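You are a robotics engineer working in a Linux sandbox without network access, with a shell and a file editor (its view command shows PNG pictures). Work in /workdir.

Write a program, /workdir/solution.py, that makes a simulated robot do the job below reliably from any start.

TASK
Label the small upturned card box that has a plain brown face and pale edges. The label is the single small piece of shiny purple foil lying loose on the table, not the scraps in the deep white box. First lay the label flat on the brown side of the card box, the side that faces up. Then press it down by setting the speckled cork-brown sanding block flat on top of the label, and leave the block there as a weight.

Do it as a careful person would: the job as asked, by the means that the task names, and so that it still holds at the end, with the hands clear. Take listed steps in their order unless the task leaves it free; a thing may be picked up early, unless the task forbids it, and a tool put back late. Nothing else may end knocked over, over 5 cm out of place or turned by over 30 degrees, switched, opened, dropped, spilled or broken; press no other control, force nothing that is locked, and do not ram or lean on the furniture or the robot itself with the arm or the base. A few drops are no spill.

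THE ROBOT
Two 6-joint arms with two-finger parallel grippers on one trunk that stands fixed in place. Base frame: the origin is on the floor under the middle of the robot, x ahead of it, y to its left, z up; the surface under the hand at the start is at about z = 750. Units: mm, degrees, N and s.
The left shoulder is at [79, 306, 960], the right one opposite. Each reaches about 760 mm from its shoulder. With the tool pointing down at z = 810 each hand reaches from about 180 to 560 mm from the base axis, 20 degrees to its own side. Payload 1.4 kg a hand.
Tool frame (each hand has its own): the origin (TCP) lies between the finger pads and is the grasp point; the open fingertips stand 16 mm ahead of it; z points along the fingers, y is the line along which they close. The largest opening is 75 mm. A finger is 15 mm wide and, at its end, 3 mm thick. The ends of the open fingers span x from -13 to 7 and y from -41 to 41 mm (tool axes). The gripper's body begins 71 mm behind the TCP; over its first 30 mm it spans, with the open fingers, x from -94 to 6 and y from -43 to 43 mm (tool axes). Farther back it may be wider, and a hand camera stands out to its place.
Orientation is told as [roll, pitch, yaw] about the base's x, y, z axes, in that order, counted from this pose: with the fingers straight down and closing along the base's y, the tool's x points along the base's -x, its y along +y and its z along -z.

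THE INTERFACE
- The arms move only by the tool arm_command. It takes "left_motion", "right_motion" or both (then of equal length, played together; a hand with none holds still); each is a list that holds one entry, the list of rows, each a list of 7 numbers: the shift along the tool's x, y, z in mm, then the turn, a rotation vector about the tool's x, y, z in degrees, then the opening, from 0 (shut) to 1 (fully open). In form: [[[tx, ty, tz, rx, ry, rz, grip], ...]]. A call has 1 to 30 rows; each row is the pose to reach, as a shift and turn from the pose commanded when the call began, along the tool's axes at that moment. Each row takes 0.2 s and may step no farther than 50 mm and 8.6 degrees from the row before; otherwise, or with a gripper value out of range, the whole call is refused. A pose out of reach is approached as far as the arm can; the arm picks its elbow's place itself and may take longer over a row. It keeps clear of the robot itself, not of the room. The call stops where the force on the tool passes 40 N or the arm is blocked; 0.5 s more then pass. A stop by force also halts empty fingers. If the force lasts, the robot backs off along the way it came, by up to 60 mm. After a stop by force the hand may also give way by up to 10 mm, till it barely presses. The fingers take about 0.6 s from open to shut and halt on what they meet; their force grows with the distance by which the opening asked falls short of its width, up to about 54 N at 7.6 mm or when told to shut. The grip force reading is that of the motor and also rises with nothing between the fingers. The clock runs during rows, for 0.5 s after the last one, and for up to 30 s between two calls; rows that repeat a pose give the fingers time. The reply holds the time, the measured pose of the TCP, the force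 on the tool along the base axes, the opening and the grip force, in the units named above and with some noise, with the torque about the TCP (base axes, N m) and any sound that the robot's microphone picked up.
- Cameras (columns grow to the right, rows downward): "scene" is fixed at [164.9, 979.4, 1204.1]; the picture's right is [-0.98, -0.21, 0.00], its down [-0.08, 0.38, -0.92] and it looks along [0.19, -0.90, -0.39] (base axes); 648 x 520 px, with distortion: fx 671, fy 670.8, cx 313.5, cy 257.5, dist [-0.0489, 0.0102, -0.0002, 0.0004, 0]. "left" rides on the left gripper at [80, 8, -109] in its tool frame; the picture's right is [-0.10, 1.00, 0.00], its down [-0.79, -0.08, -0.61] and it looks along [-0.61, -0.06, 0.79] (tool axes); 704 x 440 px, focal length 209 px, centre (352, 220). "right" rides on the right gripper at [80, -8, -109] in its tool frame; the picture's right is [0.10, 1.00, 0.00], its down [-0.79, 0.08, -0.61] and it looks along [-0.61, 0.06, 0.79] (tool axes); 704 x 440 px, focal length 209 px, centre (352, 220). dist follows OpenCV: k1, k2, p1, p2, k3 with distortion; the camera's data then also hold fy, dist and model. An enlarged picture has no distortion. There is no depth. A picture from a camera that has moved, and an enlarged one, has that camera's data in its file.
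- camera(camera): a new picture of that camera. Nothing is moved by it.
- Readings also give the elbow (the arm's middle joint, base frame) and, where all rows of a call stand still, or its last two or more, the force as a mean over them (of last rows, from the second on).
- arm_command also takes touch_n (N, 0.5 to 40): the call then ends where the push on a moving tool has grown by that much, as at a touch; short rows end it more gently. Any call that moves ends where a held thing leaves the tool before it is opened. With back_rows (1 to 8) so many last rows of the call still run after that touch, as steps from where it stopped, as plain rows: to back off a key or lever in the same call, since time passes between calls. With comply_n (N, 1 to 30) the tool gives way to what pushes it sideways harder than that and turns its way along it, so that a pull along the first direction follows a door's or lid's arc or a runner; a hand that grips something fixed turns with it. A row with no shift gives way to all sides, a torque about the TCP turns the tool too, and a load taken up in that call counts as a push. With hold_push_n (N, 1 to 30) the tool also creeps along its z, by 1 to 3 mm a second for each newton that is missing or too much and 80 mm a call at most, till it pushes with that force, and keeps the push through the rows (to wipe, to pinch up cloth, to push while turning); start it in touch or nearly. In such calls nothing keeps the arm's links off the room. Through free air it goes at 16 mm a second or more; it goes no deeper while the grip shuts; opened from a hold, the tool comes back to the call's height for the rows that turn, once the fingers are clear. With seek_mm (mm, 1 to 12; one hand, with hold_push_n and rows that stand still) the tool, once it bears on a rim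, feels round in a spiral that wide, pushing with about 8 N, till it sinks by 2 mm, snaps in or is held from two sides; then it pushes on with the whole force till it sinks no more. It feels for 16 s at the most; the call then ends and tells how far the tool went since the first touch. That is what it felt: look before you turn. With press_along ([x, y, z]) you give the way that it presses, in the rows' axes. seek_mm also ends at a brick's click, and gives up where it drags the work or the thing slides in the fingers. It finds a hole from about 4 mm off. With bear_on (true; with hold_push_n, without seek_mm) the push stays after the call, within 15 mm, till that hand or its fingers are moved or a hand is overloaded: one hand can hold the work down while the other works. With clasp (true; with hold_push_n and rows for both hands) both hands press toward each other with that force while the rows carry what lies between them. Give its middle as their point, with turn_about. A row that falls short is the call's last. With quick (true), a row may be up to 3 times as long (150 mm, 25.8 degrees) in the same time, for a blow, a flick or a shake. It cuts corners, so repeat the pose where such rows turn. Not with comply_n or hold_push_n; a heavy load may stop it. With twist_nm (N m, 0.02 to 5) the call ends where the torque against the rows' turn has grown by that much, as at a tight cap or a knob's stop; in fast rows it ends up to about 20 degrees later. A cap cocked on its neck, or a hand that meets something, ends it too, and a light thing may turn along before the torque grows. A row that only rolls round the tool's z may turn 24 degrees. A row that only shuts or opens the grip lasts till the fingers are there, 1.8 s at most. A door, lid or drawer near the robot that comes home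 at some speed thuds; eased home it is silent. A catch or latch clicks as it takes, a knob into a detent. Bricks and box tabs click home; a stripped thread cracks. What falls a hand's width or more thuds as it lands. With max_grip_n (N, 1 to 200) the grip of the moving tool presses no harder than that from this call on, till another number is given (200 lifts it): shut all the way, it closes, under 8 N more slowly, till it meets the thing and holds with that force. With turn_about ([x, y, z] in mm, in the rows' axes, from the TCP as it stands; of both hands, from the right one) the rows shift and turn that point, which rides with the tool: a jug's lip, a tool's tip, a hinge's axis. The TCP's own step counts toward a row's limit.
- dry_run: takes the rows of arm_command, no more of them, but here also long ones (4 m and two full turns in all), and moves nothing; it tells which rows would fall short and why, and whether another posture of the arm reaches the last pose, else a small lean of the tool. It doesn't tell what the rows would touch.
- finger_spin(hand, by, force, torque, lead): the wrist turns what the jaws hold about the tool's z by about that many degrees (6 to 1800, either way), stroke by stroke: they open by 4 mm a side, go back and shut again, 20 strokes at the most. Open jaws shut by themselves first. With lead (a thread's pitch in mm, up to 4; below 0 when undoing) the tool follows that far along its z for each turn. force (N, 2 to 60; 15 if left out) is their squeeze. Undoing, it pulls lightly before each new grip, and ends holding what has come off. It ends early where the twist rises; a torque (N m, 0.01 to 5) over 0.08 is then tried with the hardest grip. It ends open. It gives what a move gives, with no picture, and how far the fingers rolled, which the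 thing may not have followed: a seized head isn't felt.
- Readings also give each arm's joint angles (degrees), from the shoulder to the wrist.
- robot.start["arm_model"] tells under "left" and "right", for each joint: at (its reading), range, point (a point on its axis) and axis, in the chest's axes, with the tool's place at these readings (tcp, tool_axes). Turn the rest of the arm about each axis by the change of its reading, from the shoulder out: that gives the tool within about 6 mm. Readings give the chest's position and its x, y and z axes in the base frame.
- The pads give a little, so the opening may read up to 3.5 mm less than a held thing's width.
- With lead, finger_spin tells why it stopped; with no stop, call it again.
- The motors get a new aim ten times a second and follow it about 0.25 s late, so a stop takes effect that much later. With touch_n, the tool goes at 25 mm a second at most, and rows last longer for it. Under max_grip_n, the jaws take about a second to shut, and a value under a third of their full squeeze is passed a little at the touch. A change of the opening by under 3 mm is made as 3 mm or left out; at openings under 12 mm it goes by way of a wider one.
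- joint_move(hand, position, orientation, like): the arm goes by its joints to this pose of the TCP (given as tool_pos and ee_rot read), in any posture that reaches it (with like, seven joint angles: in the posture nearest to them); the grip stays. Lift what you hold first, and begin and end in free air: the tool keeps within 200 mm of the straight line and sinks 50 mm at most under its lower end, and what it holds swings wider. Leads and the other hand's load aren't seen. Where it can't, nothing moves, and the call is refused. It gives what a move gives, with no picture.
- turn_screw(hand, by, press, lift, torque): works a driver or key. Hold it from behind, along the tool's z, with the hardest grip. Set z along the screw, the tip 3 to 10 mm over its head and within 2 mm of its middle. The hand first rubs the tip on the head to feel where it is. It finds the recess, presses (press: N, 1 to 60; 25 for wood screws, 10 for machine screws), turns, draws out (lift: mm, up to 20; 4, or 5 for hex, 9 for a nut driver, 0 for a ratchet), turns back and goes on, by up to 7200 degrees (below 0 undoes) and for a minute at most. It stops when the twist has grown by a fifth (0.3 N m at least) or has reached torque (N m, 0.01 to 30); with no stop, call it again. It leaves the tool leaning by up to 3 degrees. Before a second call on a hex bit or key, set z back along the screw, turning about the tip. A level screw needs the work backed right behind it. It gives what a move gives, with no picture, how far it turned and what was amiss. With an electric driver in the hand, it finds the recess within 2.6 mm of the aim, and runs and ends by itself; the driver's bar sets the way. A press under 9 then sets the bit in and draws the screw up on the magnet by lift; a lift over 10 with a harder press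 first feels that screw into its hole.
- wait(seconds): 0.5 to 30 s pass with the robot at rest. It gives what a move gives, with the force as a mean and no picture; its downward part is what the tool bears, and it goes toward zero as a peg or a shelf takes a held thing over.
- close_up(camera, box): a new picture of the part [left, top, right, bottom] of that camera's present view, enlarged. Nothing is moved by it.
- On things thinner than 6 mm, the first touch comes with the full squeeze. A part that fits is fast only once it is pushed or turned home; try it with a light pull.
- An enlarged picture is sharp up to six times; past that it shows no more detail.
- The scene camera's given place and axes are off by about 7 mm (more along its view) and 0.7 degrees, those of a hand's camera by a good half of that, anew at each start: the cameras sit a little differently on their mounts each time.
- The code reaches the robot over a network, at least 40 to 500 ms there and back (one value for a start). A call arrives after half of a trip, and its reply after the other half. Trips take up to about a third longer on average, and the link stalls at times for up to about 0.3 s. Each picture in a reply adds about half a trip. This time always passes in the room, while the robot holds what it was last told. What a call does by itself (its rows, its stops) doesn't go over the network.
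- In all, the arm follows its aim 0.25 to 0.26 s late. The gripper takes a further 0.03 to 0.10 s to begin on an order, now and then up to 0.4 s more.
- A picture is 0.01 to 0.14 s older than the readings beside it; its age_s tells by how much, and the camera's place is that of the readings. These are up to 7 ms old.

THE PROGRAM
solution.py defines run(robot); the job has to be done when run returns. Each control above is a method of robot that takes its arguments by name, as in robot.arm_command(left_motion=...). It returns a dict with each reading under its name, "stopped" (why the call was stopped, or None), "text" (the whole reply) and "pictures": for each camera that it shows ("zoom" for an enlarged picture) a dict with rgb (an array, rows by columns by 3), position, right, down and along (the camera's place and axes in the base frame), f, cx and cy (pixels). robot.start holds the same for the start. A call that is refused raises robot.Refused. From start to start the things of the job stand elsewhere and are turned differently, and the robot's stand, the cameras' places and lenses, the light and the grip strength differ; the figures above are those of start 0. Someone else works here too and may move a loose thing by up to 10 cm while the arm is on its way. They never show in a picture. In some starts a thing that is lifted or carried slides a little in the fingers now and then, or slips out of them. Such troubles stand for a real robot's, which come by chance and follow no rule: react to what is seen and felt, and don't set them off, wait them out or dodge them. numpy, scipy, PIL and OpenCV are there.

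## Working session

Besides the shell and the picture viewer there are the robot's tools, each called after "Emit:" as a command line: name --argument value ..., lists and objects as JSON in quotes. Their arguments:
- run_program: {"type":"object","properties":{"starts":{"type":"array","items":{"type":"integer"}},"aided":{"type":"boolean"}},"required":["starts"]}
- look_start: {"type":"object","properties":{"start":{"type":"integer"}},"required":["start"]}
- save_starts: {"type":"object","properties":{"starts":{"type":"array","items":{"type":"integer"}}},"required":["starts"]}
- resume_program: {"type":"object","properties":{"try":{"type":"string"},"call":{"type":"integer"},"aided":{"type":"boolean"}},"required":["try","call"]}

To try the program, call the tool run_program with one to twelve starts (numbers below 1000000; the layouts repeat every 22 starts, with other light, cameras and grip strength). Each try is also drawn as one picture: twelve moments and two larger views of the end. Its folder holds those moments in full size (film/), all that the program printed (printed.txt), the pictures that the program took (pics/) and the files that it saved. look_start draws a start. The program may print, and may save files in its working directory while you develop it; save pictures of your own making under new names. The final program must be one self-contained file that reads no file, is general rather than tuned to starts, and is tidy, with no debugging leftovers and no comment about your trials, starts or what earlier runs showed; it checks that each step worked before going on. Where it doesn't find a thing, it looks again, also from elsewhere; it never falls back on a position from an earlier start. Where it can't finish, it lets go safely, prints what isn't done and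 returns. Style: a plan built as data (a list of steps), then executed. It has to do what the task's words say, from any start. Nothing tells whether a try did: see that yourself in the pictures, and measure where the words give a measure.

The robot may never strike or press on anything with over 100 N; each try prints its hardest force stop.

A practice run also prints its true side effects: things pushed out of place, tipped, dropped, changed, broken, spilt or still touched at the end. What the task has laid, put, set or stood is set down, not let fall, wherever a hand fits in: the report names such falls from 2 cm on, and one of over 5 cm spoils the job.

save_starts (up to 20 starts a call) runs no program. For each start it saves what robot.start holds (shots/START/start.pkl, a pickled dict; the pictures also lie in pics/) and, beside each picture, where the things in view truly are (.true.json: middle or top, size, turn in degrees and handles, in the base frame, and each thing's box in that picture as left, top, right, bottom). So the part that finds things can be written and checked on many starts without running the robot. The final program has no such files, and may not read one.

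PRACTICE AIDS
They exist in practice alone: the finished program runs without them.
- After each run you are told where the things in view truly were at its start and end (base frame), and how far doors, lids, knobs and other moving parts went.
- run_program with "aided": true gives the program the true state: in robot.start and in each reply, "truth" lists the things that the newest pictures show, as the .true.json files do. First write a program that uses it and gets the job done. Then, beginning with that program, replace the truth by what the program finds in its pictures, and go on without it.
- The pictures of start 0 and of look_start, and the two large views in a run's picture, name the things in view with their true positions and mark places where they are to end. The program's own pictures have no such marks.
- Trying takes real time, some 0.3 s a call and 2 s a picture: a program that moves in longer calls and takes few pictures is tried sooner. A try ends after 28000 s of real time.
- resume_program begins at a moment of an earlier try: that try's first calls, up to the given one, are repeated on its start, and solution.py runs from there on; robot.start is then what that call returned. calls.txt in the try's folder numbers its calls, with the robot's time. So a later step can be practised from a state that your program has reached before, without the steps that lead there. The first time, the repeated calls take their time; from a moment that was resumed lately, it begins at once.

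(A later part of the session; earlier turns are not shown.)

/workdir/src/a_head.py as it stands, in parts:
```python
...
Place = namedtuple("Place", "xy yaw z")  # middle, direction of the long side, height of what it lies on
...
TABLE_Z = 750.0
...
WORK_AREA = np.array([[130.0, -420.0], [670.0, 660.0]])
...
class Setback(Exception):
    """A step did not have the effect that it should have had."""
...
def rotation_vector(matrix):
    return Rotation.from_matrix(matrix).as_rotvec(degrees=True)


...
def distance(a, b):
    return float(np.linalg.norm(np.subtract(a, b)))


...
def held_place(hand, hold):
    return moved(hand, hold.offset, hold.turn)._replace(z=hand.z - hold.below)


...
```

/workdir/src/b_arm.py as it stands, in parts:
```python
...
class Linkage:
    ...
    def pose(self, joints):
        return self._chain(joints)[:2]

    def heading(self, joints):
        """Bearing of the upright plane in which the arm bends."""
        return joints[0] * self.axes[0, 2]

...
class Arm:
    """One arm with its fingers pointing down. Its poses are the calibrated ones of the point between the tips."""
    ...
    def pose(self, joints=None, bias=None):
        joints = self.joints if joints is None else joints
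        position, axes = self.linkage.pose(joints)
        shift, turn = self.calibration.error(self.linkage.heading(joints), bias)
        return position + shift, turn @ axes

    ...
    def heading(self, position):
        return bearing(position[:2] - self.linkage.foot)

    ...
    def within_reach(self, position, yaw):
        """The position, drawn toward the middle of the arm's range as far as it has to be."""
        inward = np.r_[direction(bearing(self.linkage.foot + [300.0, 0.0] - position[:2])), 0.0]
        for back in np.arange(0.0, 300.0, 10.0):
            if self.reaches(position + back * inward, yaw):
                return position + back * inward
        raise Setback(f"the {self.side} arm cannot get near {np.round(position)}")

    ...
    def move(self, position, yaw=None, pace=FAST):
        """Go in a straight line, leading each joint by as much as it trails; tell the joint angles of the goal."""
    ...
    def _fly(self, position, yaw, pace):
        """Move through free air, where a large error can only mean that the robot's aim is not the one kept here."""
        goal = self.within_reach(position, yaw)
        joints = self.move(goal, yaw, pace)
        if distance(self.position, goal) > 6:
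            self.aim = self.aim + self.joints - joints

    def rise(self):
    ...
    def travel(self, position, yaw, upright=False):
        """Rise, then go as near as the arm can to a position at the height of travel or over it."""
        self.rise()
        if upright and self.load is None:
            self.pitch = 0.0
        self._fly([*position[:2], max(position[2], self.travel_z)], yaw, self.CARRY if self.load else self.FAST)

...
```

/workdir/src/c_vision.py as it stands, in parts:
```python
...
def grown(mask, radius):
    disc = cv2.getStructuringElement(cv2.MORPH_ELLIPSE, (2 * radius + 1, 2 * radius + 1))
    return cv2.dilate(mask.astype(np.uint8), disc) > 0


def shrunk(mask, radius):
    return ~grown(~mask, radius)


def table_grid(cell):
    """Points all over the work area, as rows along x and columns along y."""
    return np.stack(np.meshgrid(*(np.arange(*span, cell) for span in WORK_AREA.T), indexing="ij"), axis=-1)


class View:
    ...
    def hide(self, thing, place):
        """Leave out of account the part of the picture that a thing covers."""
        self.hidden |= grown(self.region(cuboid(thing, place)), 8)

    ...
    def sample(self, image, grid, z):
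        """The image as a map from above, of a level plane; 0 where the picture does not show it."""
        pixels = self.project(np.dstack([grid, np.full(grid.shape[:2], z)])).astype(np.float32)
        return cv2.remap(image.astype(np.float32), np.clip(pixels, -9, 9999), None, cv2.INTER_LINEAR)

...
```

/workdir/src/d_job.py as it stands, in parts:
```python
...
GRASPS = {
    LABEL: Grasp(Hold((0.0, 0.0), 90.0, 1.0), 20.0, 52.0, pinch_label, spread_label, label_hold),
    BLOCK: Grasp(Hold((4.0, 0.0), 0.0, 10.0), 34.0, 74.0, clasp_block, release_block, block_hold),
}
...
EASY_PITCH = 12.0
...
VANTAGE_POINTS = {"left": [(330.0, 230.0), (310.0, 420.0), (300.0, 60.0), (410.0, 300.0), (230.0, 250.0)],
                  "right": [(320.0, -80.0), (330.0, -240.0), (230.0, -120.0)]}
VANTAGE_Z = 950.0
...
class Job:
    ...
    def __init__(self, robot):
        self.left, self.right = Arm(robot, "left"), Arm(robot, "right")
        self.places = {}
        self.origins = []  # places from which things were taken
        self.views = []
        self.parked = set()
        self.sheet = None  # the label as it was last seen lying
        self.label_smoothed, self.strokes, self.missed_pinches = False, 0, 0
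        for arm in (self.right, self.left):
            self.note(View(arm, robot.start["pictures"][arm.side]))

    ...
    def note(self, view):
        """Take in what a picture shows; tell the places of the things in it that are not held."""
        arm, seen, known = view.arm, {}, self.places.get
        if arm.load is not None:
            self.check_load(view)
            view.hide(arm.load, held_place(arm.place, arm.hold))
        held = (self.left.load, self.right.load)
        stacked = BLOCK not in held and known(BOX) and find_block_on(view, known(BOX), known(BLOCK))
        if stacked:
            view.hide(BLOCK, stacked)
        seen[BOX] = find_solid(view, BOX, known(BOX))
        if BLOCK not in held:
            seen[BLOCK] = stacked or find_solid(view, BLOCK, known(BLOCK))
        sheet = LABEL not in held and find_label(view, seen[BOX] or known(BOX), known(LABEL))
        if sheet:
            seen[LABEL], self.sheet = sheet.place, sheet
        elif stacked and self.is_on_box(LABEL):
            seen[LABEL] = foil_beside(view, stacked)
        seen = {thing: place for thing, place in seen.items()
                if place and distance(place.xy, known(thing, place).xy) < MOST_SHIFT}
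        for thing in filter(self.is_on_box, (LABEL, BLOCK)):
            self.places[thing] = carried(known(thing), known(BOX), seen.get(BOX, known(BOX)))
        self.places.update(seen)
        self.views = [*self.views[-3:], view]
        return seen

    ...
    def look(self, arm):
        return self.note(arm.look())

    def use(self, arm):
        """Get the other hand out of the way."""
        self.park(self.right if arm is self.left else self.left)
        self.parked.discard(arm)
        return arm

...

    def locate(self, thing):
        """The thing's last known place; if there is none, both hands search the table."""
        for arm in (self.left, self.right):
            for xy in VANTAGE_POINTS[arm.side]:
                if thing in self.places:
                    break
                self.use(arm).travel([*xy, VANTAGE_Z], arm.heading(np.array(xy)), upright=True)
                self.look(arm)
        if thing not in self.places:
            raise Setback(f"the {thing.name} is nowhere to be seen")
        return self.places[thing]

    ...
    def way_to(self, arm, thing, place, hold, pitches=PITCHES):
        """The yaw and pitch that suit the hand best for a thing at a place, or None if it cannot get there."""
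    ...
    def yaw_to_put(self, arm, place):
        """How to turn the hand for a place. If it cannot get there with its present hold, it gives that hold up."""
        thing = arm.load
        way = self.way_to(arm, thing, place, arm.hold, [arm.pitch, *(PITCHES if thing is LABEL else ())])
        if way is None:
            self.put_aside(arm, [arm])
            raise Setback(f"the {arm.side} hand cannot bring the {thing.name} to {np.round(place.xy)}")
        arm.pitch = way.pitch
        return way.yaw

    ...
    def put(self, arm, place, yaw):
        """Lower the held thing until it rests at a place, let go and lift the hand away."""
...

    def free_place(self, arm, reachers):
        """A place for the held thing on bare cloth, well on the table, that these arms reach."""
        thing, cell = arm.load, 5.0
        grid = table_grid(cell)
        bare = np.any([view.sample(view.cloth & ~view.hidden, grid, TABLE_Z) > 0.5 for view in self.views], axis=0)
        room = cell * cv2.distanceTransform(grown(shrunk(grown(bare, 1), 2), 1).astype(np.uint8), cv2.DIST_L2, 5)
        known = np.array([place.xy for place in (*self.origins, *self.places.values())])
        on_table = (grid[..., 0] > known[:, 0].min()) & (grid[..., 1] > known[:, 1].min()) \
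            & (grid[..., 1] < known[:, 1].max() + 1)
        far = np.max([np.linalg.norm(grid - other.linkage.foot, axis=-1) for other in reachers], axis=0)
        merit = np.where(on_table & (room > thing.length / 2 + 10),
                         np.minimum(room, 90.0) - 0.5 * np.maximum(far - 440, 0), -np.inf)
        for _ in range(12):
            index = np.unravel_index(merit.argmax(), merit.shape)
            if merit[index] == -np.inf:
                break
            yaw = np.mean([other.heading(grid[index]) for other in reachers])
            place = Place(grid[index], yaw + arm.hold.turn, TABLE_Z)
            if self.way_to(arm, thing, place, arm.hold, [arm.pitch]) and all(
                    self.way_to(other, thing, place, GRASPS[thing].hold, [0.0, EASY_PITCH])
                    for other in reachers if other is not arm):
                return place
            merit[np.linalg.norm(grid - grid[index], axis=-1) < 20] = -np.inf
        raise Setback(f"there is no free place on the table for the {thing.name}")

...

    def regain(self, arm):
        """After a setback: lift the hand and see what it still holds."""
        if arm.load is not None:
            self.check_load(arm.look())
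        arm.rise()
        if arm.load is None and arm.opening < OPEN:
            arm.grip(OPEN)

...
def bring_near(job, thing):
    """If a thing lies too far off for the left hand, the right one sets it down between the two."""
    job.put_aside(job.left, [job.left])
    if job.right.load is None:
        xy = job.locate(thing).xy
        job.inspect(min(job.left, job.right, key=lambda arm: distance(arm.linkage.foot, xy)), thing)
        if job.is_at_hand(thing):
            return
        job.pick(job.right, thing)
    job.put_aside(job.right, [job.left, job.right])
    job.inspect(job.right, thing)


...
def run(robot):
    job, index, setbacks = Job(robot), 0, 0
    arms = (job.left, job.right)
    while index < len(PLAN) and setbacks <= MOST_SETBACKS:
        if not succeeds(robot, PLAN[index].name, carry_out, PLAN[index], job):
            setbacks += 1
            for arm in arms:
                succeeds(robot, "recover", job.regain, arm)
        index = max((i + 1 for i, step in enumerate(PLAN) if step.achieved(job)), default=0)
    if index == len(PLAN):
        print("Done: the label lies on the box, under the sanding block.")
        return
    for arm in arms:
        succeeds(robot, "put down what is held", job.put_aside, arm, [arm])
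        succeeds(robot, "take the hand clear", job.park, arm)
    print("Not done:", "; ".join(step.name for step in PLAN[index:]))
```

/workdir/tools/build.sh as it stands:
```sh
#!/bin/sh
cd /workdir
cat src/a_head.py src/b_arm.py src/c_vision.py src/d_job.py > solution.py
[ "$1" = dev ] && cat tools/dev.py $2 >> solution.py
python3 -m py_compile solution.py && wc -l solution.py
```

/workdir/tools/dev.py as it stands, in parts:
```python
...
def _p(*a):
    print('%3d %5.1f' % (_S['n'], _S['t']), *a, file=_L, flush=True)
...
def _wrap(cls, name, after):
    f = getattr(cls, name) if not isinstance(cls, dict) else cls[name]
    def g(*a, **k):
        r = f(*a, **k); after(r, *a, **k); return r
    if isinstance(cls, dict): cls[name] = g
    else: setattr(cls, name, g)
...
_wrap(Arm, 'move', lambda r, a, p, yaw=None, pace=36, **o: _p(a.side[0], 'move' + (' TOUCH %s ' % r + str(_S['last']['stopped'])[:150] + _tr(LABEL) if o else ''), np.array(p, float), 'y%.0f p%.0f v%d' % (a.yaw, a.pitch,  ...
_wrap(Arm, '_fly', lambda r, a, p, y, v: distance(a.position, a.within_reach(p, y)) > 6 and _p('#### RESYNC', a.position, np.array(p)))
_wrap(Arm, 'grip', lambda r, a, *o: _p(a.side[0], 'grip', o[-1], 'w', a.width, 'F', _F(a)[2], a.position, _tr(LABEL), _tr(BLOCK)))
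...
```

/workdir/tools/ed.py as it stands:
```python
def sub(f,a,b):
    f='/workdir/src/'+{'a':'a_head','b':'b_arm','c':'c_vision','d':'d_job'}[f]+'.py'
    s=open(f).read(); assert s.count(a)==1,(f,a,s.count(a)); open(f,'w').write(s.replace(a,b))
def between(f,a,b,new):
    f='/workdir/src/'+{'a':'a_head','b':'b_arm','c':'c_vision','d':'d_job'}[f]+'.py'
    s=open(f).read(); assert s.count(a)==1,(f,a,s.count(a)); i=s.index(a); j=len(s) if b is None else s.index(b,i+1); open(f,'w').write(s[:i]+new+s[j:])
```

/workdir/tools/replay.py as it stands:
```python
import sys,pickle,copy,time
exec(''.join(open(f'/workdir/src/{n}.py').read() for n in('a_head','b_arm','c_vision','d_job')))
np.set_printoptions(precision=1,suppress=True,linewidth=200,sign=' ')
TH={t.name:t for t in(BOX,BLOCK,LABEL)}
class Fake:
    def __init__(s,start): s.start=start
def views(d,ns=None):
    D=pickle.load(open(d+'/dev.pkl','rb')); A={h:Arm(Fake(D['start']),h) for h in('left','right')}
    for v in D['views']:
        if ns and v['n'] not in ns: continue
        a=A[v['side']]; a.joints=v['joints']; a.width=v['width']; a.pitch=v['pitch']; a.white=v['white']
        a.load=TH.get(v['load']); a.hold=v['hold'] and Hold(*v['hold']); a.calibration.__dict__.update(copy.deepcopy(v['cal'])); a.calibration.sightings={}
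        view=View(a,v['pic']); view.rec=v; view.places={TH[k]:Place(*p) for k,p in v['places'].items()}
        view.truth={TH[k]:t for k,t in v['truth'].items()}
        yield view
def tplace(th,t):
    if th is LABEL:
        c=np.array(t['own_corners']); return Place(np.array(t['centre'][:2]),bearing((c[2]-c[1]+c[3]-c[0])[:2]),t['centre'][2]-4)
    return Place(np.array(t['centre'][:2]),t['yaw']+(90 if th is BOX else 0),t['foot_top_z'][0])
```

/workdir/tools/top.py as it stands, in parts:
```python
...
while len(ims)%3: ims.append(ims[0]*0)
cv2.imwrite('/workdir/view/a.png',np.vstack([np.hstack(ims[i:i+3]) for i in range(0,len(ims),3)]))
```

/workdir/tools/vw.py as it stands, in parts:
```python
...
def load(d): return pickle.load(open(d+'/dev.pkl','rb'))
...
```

```bash
cd /workdir; grep -B8 -A12 "fell short" runs/038_start61/dev.txt | cut -c1-190; cat > tools/free.py <<'E'
import sys; sys.path.insert(0,'tools')
from replay import *
out=[]
for spec in sys.argv[1:]:
    d,n=spec.split(':'); n=int(n)
    D=pickle.load(open(d+'/dev.pkl','rb')); ns=[v['n'] for v in D['views'] if v['n']<=n][-4:]
    grid=table_grid(5.0); maps=[]
    for v in views(d,ns):
        if v.arm.load: v.hide(v.arm.load,held_place(v.arm.place,v.arm.hold))
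        maps.append(v.sample(v.cloth&~v.hidden,grid,TABLE_Z)>0.5); last=v
    bare=np.any(maps,axis=0)
    room=5*cv2.distanceTransform(grown(shrunk(grown(bare,1),2),1).astype(np.uint8),cv2.DIST_L2,5)
    im=np.dstack([bare*120,bare*120,bare*120]).astype(np.uint8); im[room>55]=(0,160,160); im[room>65]=(0,255,0)
    im=cv2.resize(im[::-1,::-1],None,fx=4,fy=4,interpolation=cv2.INTER_NEAREST)
    def px(xy): return int(im.shape[1]-(xy[1]-WORK_AREA[0,1])/5*4),int(im.shape[0]-(xy[0]-WORK_AREA[0,0])/5*4)
    for x in (200,300,400,500,600): cv2.putText(im,str(x),(0,px((x,0))[1]),0,.4,(255,255,255))
    for y in range(-400,700,100): cv2.putText(im,str(y),(px((0,y))[0]-10,10),0,.4,(255,255,255))
    for f in ((60,300),(60,-300)): cv2.circle(im,px(f),400,(255,0,0))
    for th,p in last.places.items(): cv2.circle(im,px(p.xy),4,(0,0,255),-1)
    out.append(im)
cv2.imwrite('view/a.png',np.vstack(out))
E
python3 tools/free.py runs/038_start45:108 runs/038_start47:49
```

```text
 53  97.4 l LOOK  card[ 1.4  0.6  1.9] labe[ 0.3  2.   2.5]^ len60 o0.77 | b [-1.5  3.3  0.1] sd [ 0.4  0.4  0.4] tw1.3 m [ 3.1  0.7 -4.9] 6 
 54 102.8 l move [ 404.3  338.   864. ] y-74 p0 v36 err [-0.6  0.3 -0.2] dy-0.1 F [ 2.6  1.5 -0.2] w74.6 
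 55 104.0 l move [ 404.3  338.   840. ] y-74 p0 v22 err [-1.5 -0.5 -0.7] dy-0.1 F [ 0.3  1.5  1.7] w74.6 
 56 104.0 l LOOK  card[ 1.6 -0.   1.4] labe[ 0.8  1.7  0.1]^ len59 o0.74 | b [-1.3  3.2 -2.4] sd [ 0.4  0.3  0.4] tw1.3 m [ 3.1  0.7 -4.8] 7 
 57 106.2 l grip 30.870010375976562 w 31.1 F 1.6 [ 402.6  337.3  836.9] foil[404, 336, 823] L59/46 W49/46 y14 z[2, 0, 3, 6] o0.83 sand[276.0, -132.0, 765.0] y-101.0 ft[750.0, 780.0]
 58 108.7 l move [ 401.7  349.9  815. ] y-76 p0 v5 err [ 0.1 -1.7  4.8] dy0.2 F [ 0.2 -2.4  5.4] w30.9 
 59 110.3 l move [ 401.7  349.9  812.5] y-76 p0 v5 err [ 0.4 -1.1  6.7] dy-0.2 F [-4.2 -3.3  8.2] w30.9 
 60 112.4 l move [ 386.6  347.2  810. ] y-76 p0 v5 err [ 14.    1.3  11.9] dy-0.3 F [ 3.7 -0.2  4.6] w30.9 
 61 113.9 ####!!!!! smooth the label out Setback('the left arm fell short of a pose') foil[401, 342, 822] L63/46 W49/46 y11 z[0, 2, 10, 0] o0.88
 62 115.3 l move [ 401.6  349.2  864. ] y-77 p0 v22 err [-4.7  0.5  0.6] dy-0.3 F [ 0.4 -0.3 -2.2] w55.1 
 63 116.6 l grip 75.0 w 75.0 F -0.2 [ 398.4  349.5  867. ] foil[394, 340, 822] L62/46 W49/45 y11 z[2, 1, 8, 0] o0.86 sand[276.0, -132.0, 765.0] y-101.0 ft[750.0, 780.0]
 63 116.6 ===== smooth the label out
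 64 122.0 l move [ 429.6  340.4  895. ] y6 p0 v36 err [-3.9  0.4  0.9] dy-0.5 F [-4.7 -0.1 -1.7] w75.0 
 65 122.0 l LOOK  card[ 2.4  0.   1.9] labe[-0.1  1.7  3.3]^ len60 o0.80 | b [-1.2  3.1 -0.5] sd [ 0.4  0.4  0.4] tw1.3 m [ 3.1  0.7 -4.8] 7 
 66 127.8 l move [ 393.9  341.7  864. ] y-76 p0 v36 err [-2.4 -0.6 -0.1] dy-0.5 F [ 3.7  0.3  0.6] w75.0 
 67 129.2 l move [ 393.9  341.7  840. ] y-76 p0 v22 err [-1.4  0.2 -2.9] dy0.0 F [-4.4  0.6 -1. ] w75.0 
 68 129.2 l LOOK  card[ 1.8  0.7  1.6] labe[-1.   2.5 -1.4]^ len61 o0.81 | b [-1.1  3.2 -3.4] sd [ 0.3  0.3  0.4] tw1.3 m [ 3.1  0.7 -4.9] 8 
 69 131.4 l move [ 393.   342.5  840. ] y-81 p0 v22 err [-2.9  0.6 -6.1] dy-0.5 F [ 0.  -1.  -0.6] w75.0 
 70 132.9 l move [ 393.   342.5  840. ] y-81 p0 v10 err [-2.6  0.6 -4.6] dy-0.3 F [-1.  -0.4 -0.8] w75.0 
 71 134.4 l move [ 393.   342.5  840. ] y-81 p0 v10 err [-2.9  0.7 -4.5] dy-0.2 F [-1.4 -0.5 -0.2] w75.0 
 72 134.4 l LOOK  card[ 1.7  0.9  1.6] labe[-1.   2.5 -1.1]^ len61 o0.80 | b [-1.2  3.2 -4. ] sd [ 0.3  0.3  0.4] tw1.3 m [ 3.2  0.7 -4.9] 9 
```

View /workdir/view/a.png

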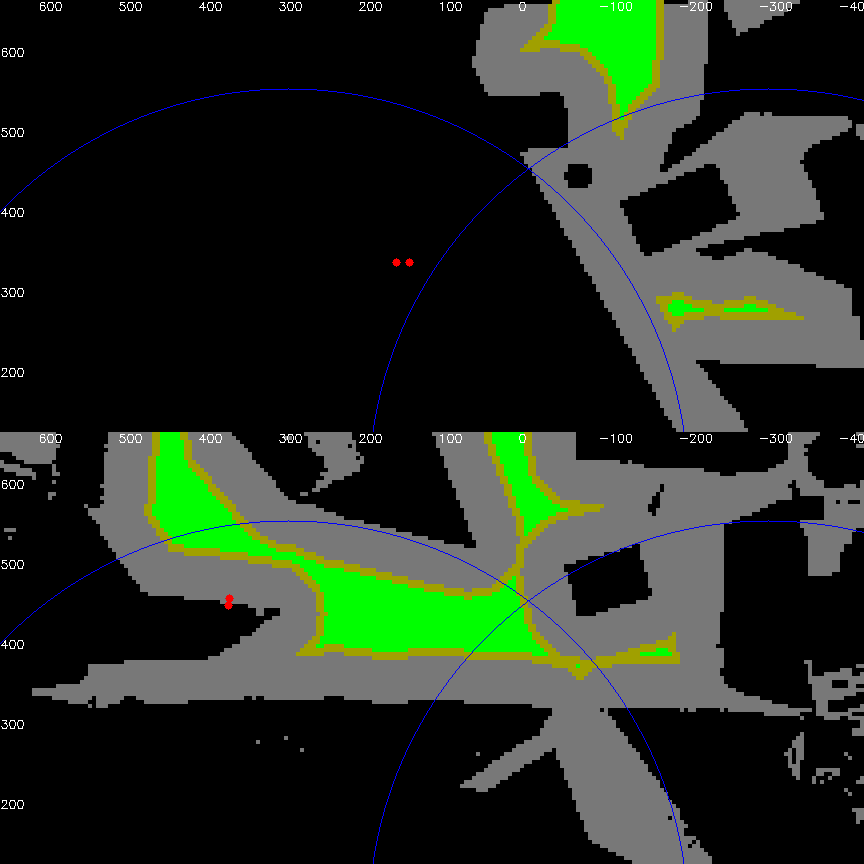

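```bash
cd /workdir; python3 - <<'E'
import pickle,numpy as np,glob,re
np.set_printoptions(precision=1,suppress=True,linewidth=200)
L=pickle.load(open('runs/038_start61/dev.pkl','rb'))['log']
for i in range(58,64):
    o=L[i]; n,k=o['call']; print(i,n,o['t'],o.get('left_tool_pos'),o.get('left_ee_rot'),o.get('left_joint angles'),o.get('left_grip_width'),o.get('left_ft_force'),[l for l in o['text'].split('\n') if 'reach' in l])
    if n=='arm_command': print('   rows',len(list(k.values())[0][0]),np.array(list(k.values())[0][0][-1]))
# lateral errors ahead of a parting grip
res=[]
for d in sorted(glob.glob('runs/03[2-8]_start*')):
    T=open(d+'/dev.txt').read().split('\n')
    for a,b in zip(T,T[1:]):
        m=re.search(r'v5 err \[([^\]]*)\]',a)
        if m and (' grip ' in b or 'Setback' in b):
            e=np.array(m[1].split(),float)
            if e[2]>8: res.append((np.hypot(*e[:2]),e[2],'!!!' in b,d[5:],a[:4]))
res.sort(reverse=True)
print(len(res))
for r in res[:16]: print('%.1f %.1f'%r[:2],*r[2:])
E
```

```text
58 arm_command 108.7 [400.9, 347.8, 838.1] [3.5, 0.6, -77.3] [-0.2, 22.0, 0.0, 112.1, 42.6, 91.3, -77.5] 30.9 [0.2, -2.4, 5.4] []
   rows 9 [13.8 -0.3 22.9  0.2 -0.3  2.6  0.4]
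59 arm_command 110.3 [401.2, 348.4, 837.5] [3.6, 0.6, -77.7] [-0.3, 22.0, 0.0, 112.3, 42.4, 91.3, -78.0] 30.9 [-4.2, -3.3, 8.2] []
   rows 4 [ 1.  -2.   5.7  0.5  0.1  0.1  0.4]
60 arm_command 112.4 [398.7, 348.0, 840.1] [7.0, 0.2, -77.8] [0.0, 18.7, 0.0, 116.5, 38.0, 91.7, -77.9] 30.9 [3.7, -0.2, 4.6] []
   rows 7 [ -3.4 -11.   -8.8  -1.8  -0.5  -0.4   0.4]
61 arm_command 113.9 [399.7, 348.7, 841.1] [7.2, 0.4, -77.8] [0.0, 18.6, 0.0, 116.4, 38.1, 91.9, -78.0] 37.1 [-1.8, -0.3, -0.7] ["left hand out of reach, approached as far as the arm can: row 1 (row 1: the arm can't take that pose from this posture; short by 0.0 mm and 3.0 degrees)"]
   rows 5 [0.  0.  0.  0.  0.  0.  0.7]
62 arm_command 115.3 [395.2, 349.2, 882.9] [6.5, 0.5, -78.1] [-0.2, 14.1, 0.0, 111.7, 48.0, 91.8, -78.4] 55.1 [0.4, -0.3, -2.2] []
   rows 4 [  0.9  20.8 -56.1   0.    0.    0.6   0.7]
63 arm_command 116.6 [396.7, 349.0, 885.3] [6.5, 0.5, -78.1] [-0.1, 14.1, 0.0, 111.1, 48.5, 91.8, -78.4] 75.0 [0.1, 0.9, -0.2] []
   rows 2 [0. 0. 0. 0. 0. 0. 1.]
166
18.7 17.3 False 034_start35 103 
15.1 10.5 False 034_start35  39 
14.6 10.8 False 034_start30  63 
14.1 11.9 True 038_start61  60 
13.8 19.0 False 034_start30 125 
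12.3 10.9 False 037_start43 124 
11.9 10.9 False 037_start43  91 
11.8 10.8 False 034_start30  94 
11.4 12.2 False 038_start45  54 
11.1 11.3 False 038_start43  42 
11.0 10.2 False 037_start46  42 
10.8 10.2 False 034_start48  56 
10.7 10.3 False 038_start34  53 
10.4 10.9 False 032_start30  52 
10.2 11.4 True 037_start45 116 
10.2 10.5 False 038_start61 112 
```

```bash
cd /workdir; PYTHONPATH=tools python3 - <<'E'
from ed import *
sub('b','''        goal = self.within_reach(position, yaw)
        joints = self.move(goal, yaw, pace)
        if distance(self.position, goal) > 6:
            self.aim = self.aim + self.joints - joints
''','''        joints = self.move(self.within_reach(position, yaw), yaw, pace)
        (goal, facing), (at, axes) = self.pose(joints), self.pose()
        if distance(at, goal) > 6 or np.linalg.norm(rotation_vector(axes @ facing.T)) > 2:
            self.aim = self.aim + self.joints - joints
''')
sub('d','''        self.views = []
''','')
sub('d','''        self.views = [*self.views[-3:], view]
''','')
sub('d','''"right": [(320.0, -80.0), (330.0, -240.0), (230.0, -120.0)]}''','''"right": [(240.0, -120.0), (330.0, -240.0), (320.0, -80.0)]}''')
between('d','    def locate(self, thing):','        if thing not in self.places:\n            raise Setback(f"the {thing.name} is nowhere','''    def survey(self, arm, xy):
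        """Look over the table from high up."""
        self.use(arm).travel([*xy, VANTAGE_Z], arm.heading(np.array(xy)), upright=True)
        view = arm.look()
        self.note(view)
        return view

    def locate(self, thing):
        """The thing's last known place; if there is none, both hands search the table."""
        for arm in (self.left, self.right):
            for xy in VANTAGE_POINTS[arm.side]:
                if thing not in self.places:
                    self.survey(arm, xy)
''')
between('d','    def free_place(self, arm, reachers):','    def regain(self, arm):','''    def free_places(self, arm, reachers, views, count=20, cell=5.0):
        """Places for the held thing, on bare cloth among the known things and near these arms; the best first."""
        grid = table_grid(cell)
        bare = sum(view.sample(np.where(view.cloth, 1, -1) * ~view.hidden, grid, TABLE_Z) for view in views) > 0.5
        room = cell * cv2.distanceTransform(grown(shrunk(grown(bare, 1), 2), 1).astype(np.uint8), cv2.DIST_L2, 5)
        known = np.array([place.xy for place in (*self.origins, *self.places.values())])
        on_table = ((grid > known.min(axis=0) - 25) & (grid < known.max(axis=0) + 25)).all(axis=-1)
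        far = np.max([np.linalg.norm(grid - other.linkage.foot, axis=-1) for other in reachers], axis=0)
        merit = np.where(on_table & (room > arm.load.length / 2 + 10),
                         np.minimum(room, 90.0) - 0.5 * np.maximum(far - 420, 0), -np.inf)
        for _ in range(count):
            index = np.unravel_index(merit.argmax(), merit.shape)
            if merit[index] == -np.inf:
                return
            yield Place(grid[index], np.mean([other.heading(grid[index]) for other in reachers]) + arm.hold.turn,
                        TABLE_Z)
            merit[np.linalg.norm(grid - grid[index], axis=-1) < 20] = -np.inf

    def put_aside(self, arm, *others):
        """Set what a hand holds on the table, where the other arms reach it too, or else back where it came from."""
        thing, views = arm.load, []
        if thing is None:
            return
        for xy in VANTAGE_POINTS[arm.side]:
            views.append(self.survey(arm, xy))
            for place in self.free_places(arm, (arm, *others), views):
                way = self.way_to(arm, thing, place, arm.hold, [arm.pitch])
                if way and all(self.way_to(other, thing, place, GRASPS[thing].hold, [0.0, EASY_PITCH])
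                               for other in others):
                    return self.put(arm, place, way.yaw)
        way = self.way_to(arm, thing, self.origins[-1], arm.hold, [arm.pitch])
        self.put(arm, self.origins[-1], way.yaw if way else arm.yaw)

''')
import re
f='/workdir/src/d_job.py'; s=open(f).read()
s=s.replace('self.put_aside(arm, [arm])','self.put_aside(arm)').replace('job.put_aside(job.left, [job.left])','job.put_aside(job.left)').replace('job.put_aside(job.right, [job.left, job.right])','job.put_aside(job.right, job.left)').replace('job.put_aside, arm, [arm])','job.put_aside, arm)')
open(f,'w').write(s)
E
grep -n "put_aside\|views" src/d_job.py
python3 - <<'E'
s=open('/workdir/tools/dev.py').read()
import re
i=s.index("_wrap(Arm, '_fly'"); j=s.index("\n",i)
s=s[:i]+"""_fl = Arm._fly
def _fly(a, p, y, v):
    _mv = a.move; box = []
    def mv(*x, **k):
        r = _mv(*x, **k); box.append((r, a.aim.copy())); return r
    a.move = mv
    try: _fl(a, p, y, v)
    finally: del a.move
    ang = np.linalg.norm(rotation_vector(a.pose()[1] @ a.pose(box[0][0])[1].T))
    if not np.allclose(box[0][1], a.aim): _p('#### RESYNC', a.position, np.array(p), 'ang%.1f' % ang)
    elif ang > 1.2: _p('   ang%.1f' % ang)
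Arm._fly = _fly"""+s[j:]
open('/workdir/tools/dev.py','w').write(s)
E
sh tools/build.sh dev
```

```text
198:            self.put_aside(arm)
264:    def free_places(self, arm, reachers, views, count=20, cell=5.0):
267:        bare = sum(view.sample(np.where(view.cloth, 1, -1) * ~view.hidden, grid, TABLE_Z) for view in views) > 0.5
282:    def put_aside(self, arm, *others):
284:        thing, views = arm.load, []
288:            views.append(self.survey(arm, xy))
289:            for place in self.free_places(arm, (arm, *others), views):
345:    job.put_aside(job.left)
352:    job.put_aside(job.right, job.left)
370:    job.put_aside(job.left)
441:        succeeds(robot, "put down what is held", job.put_aside, arm)
1282 solution.py
```

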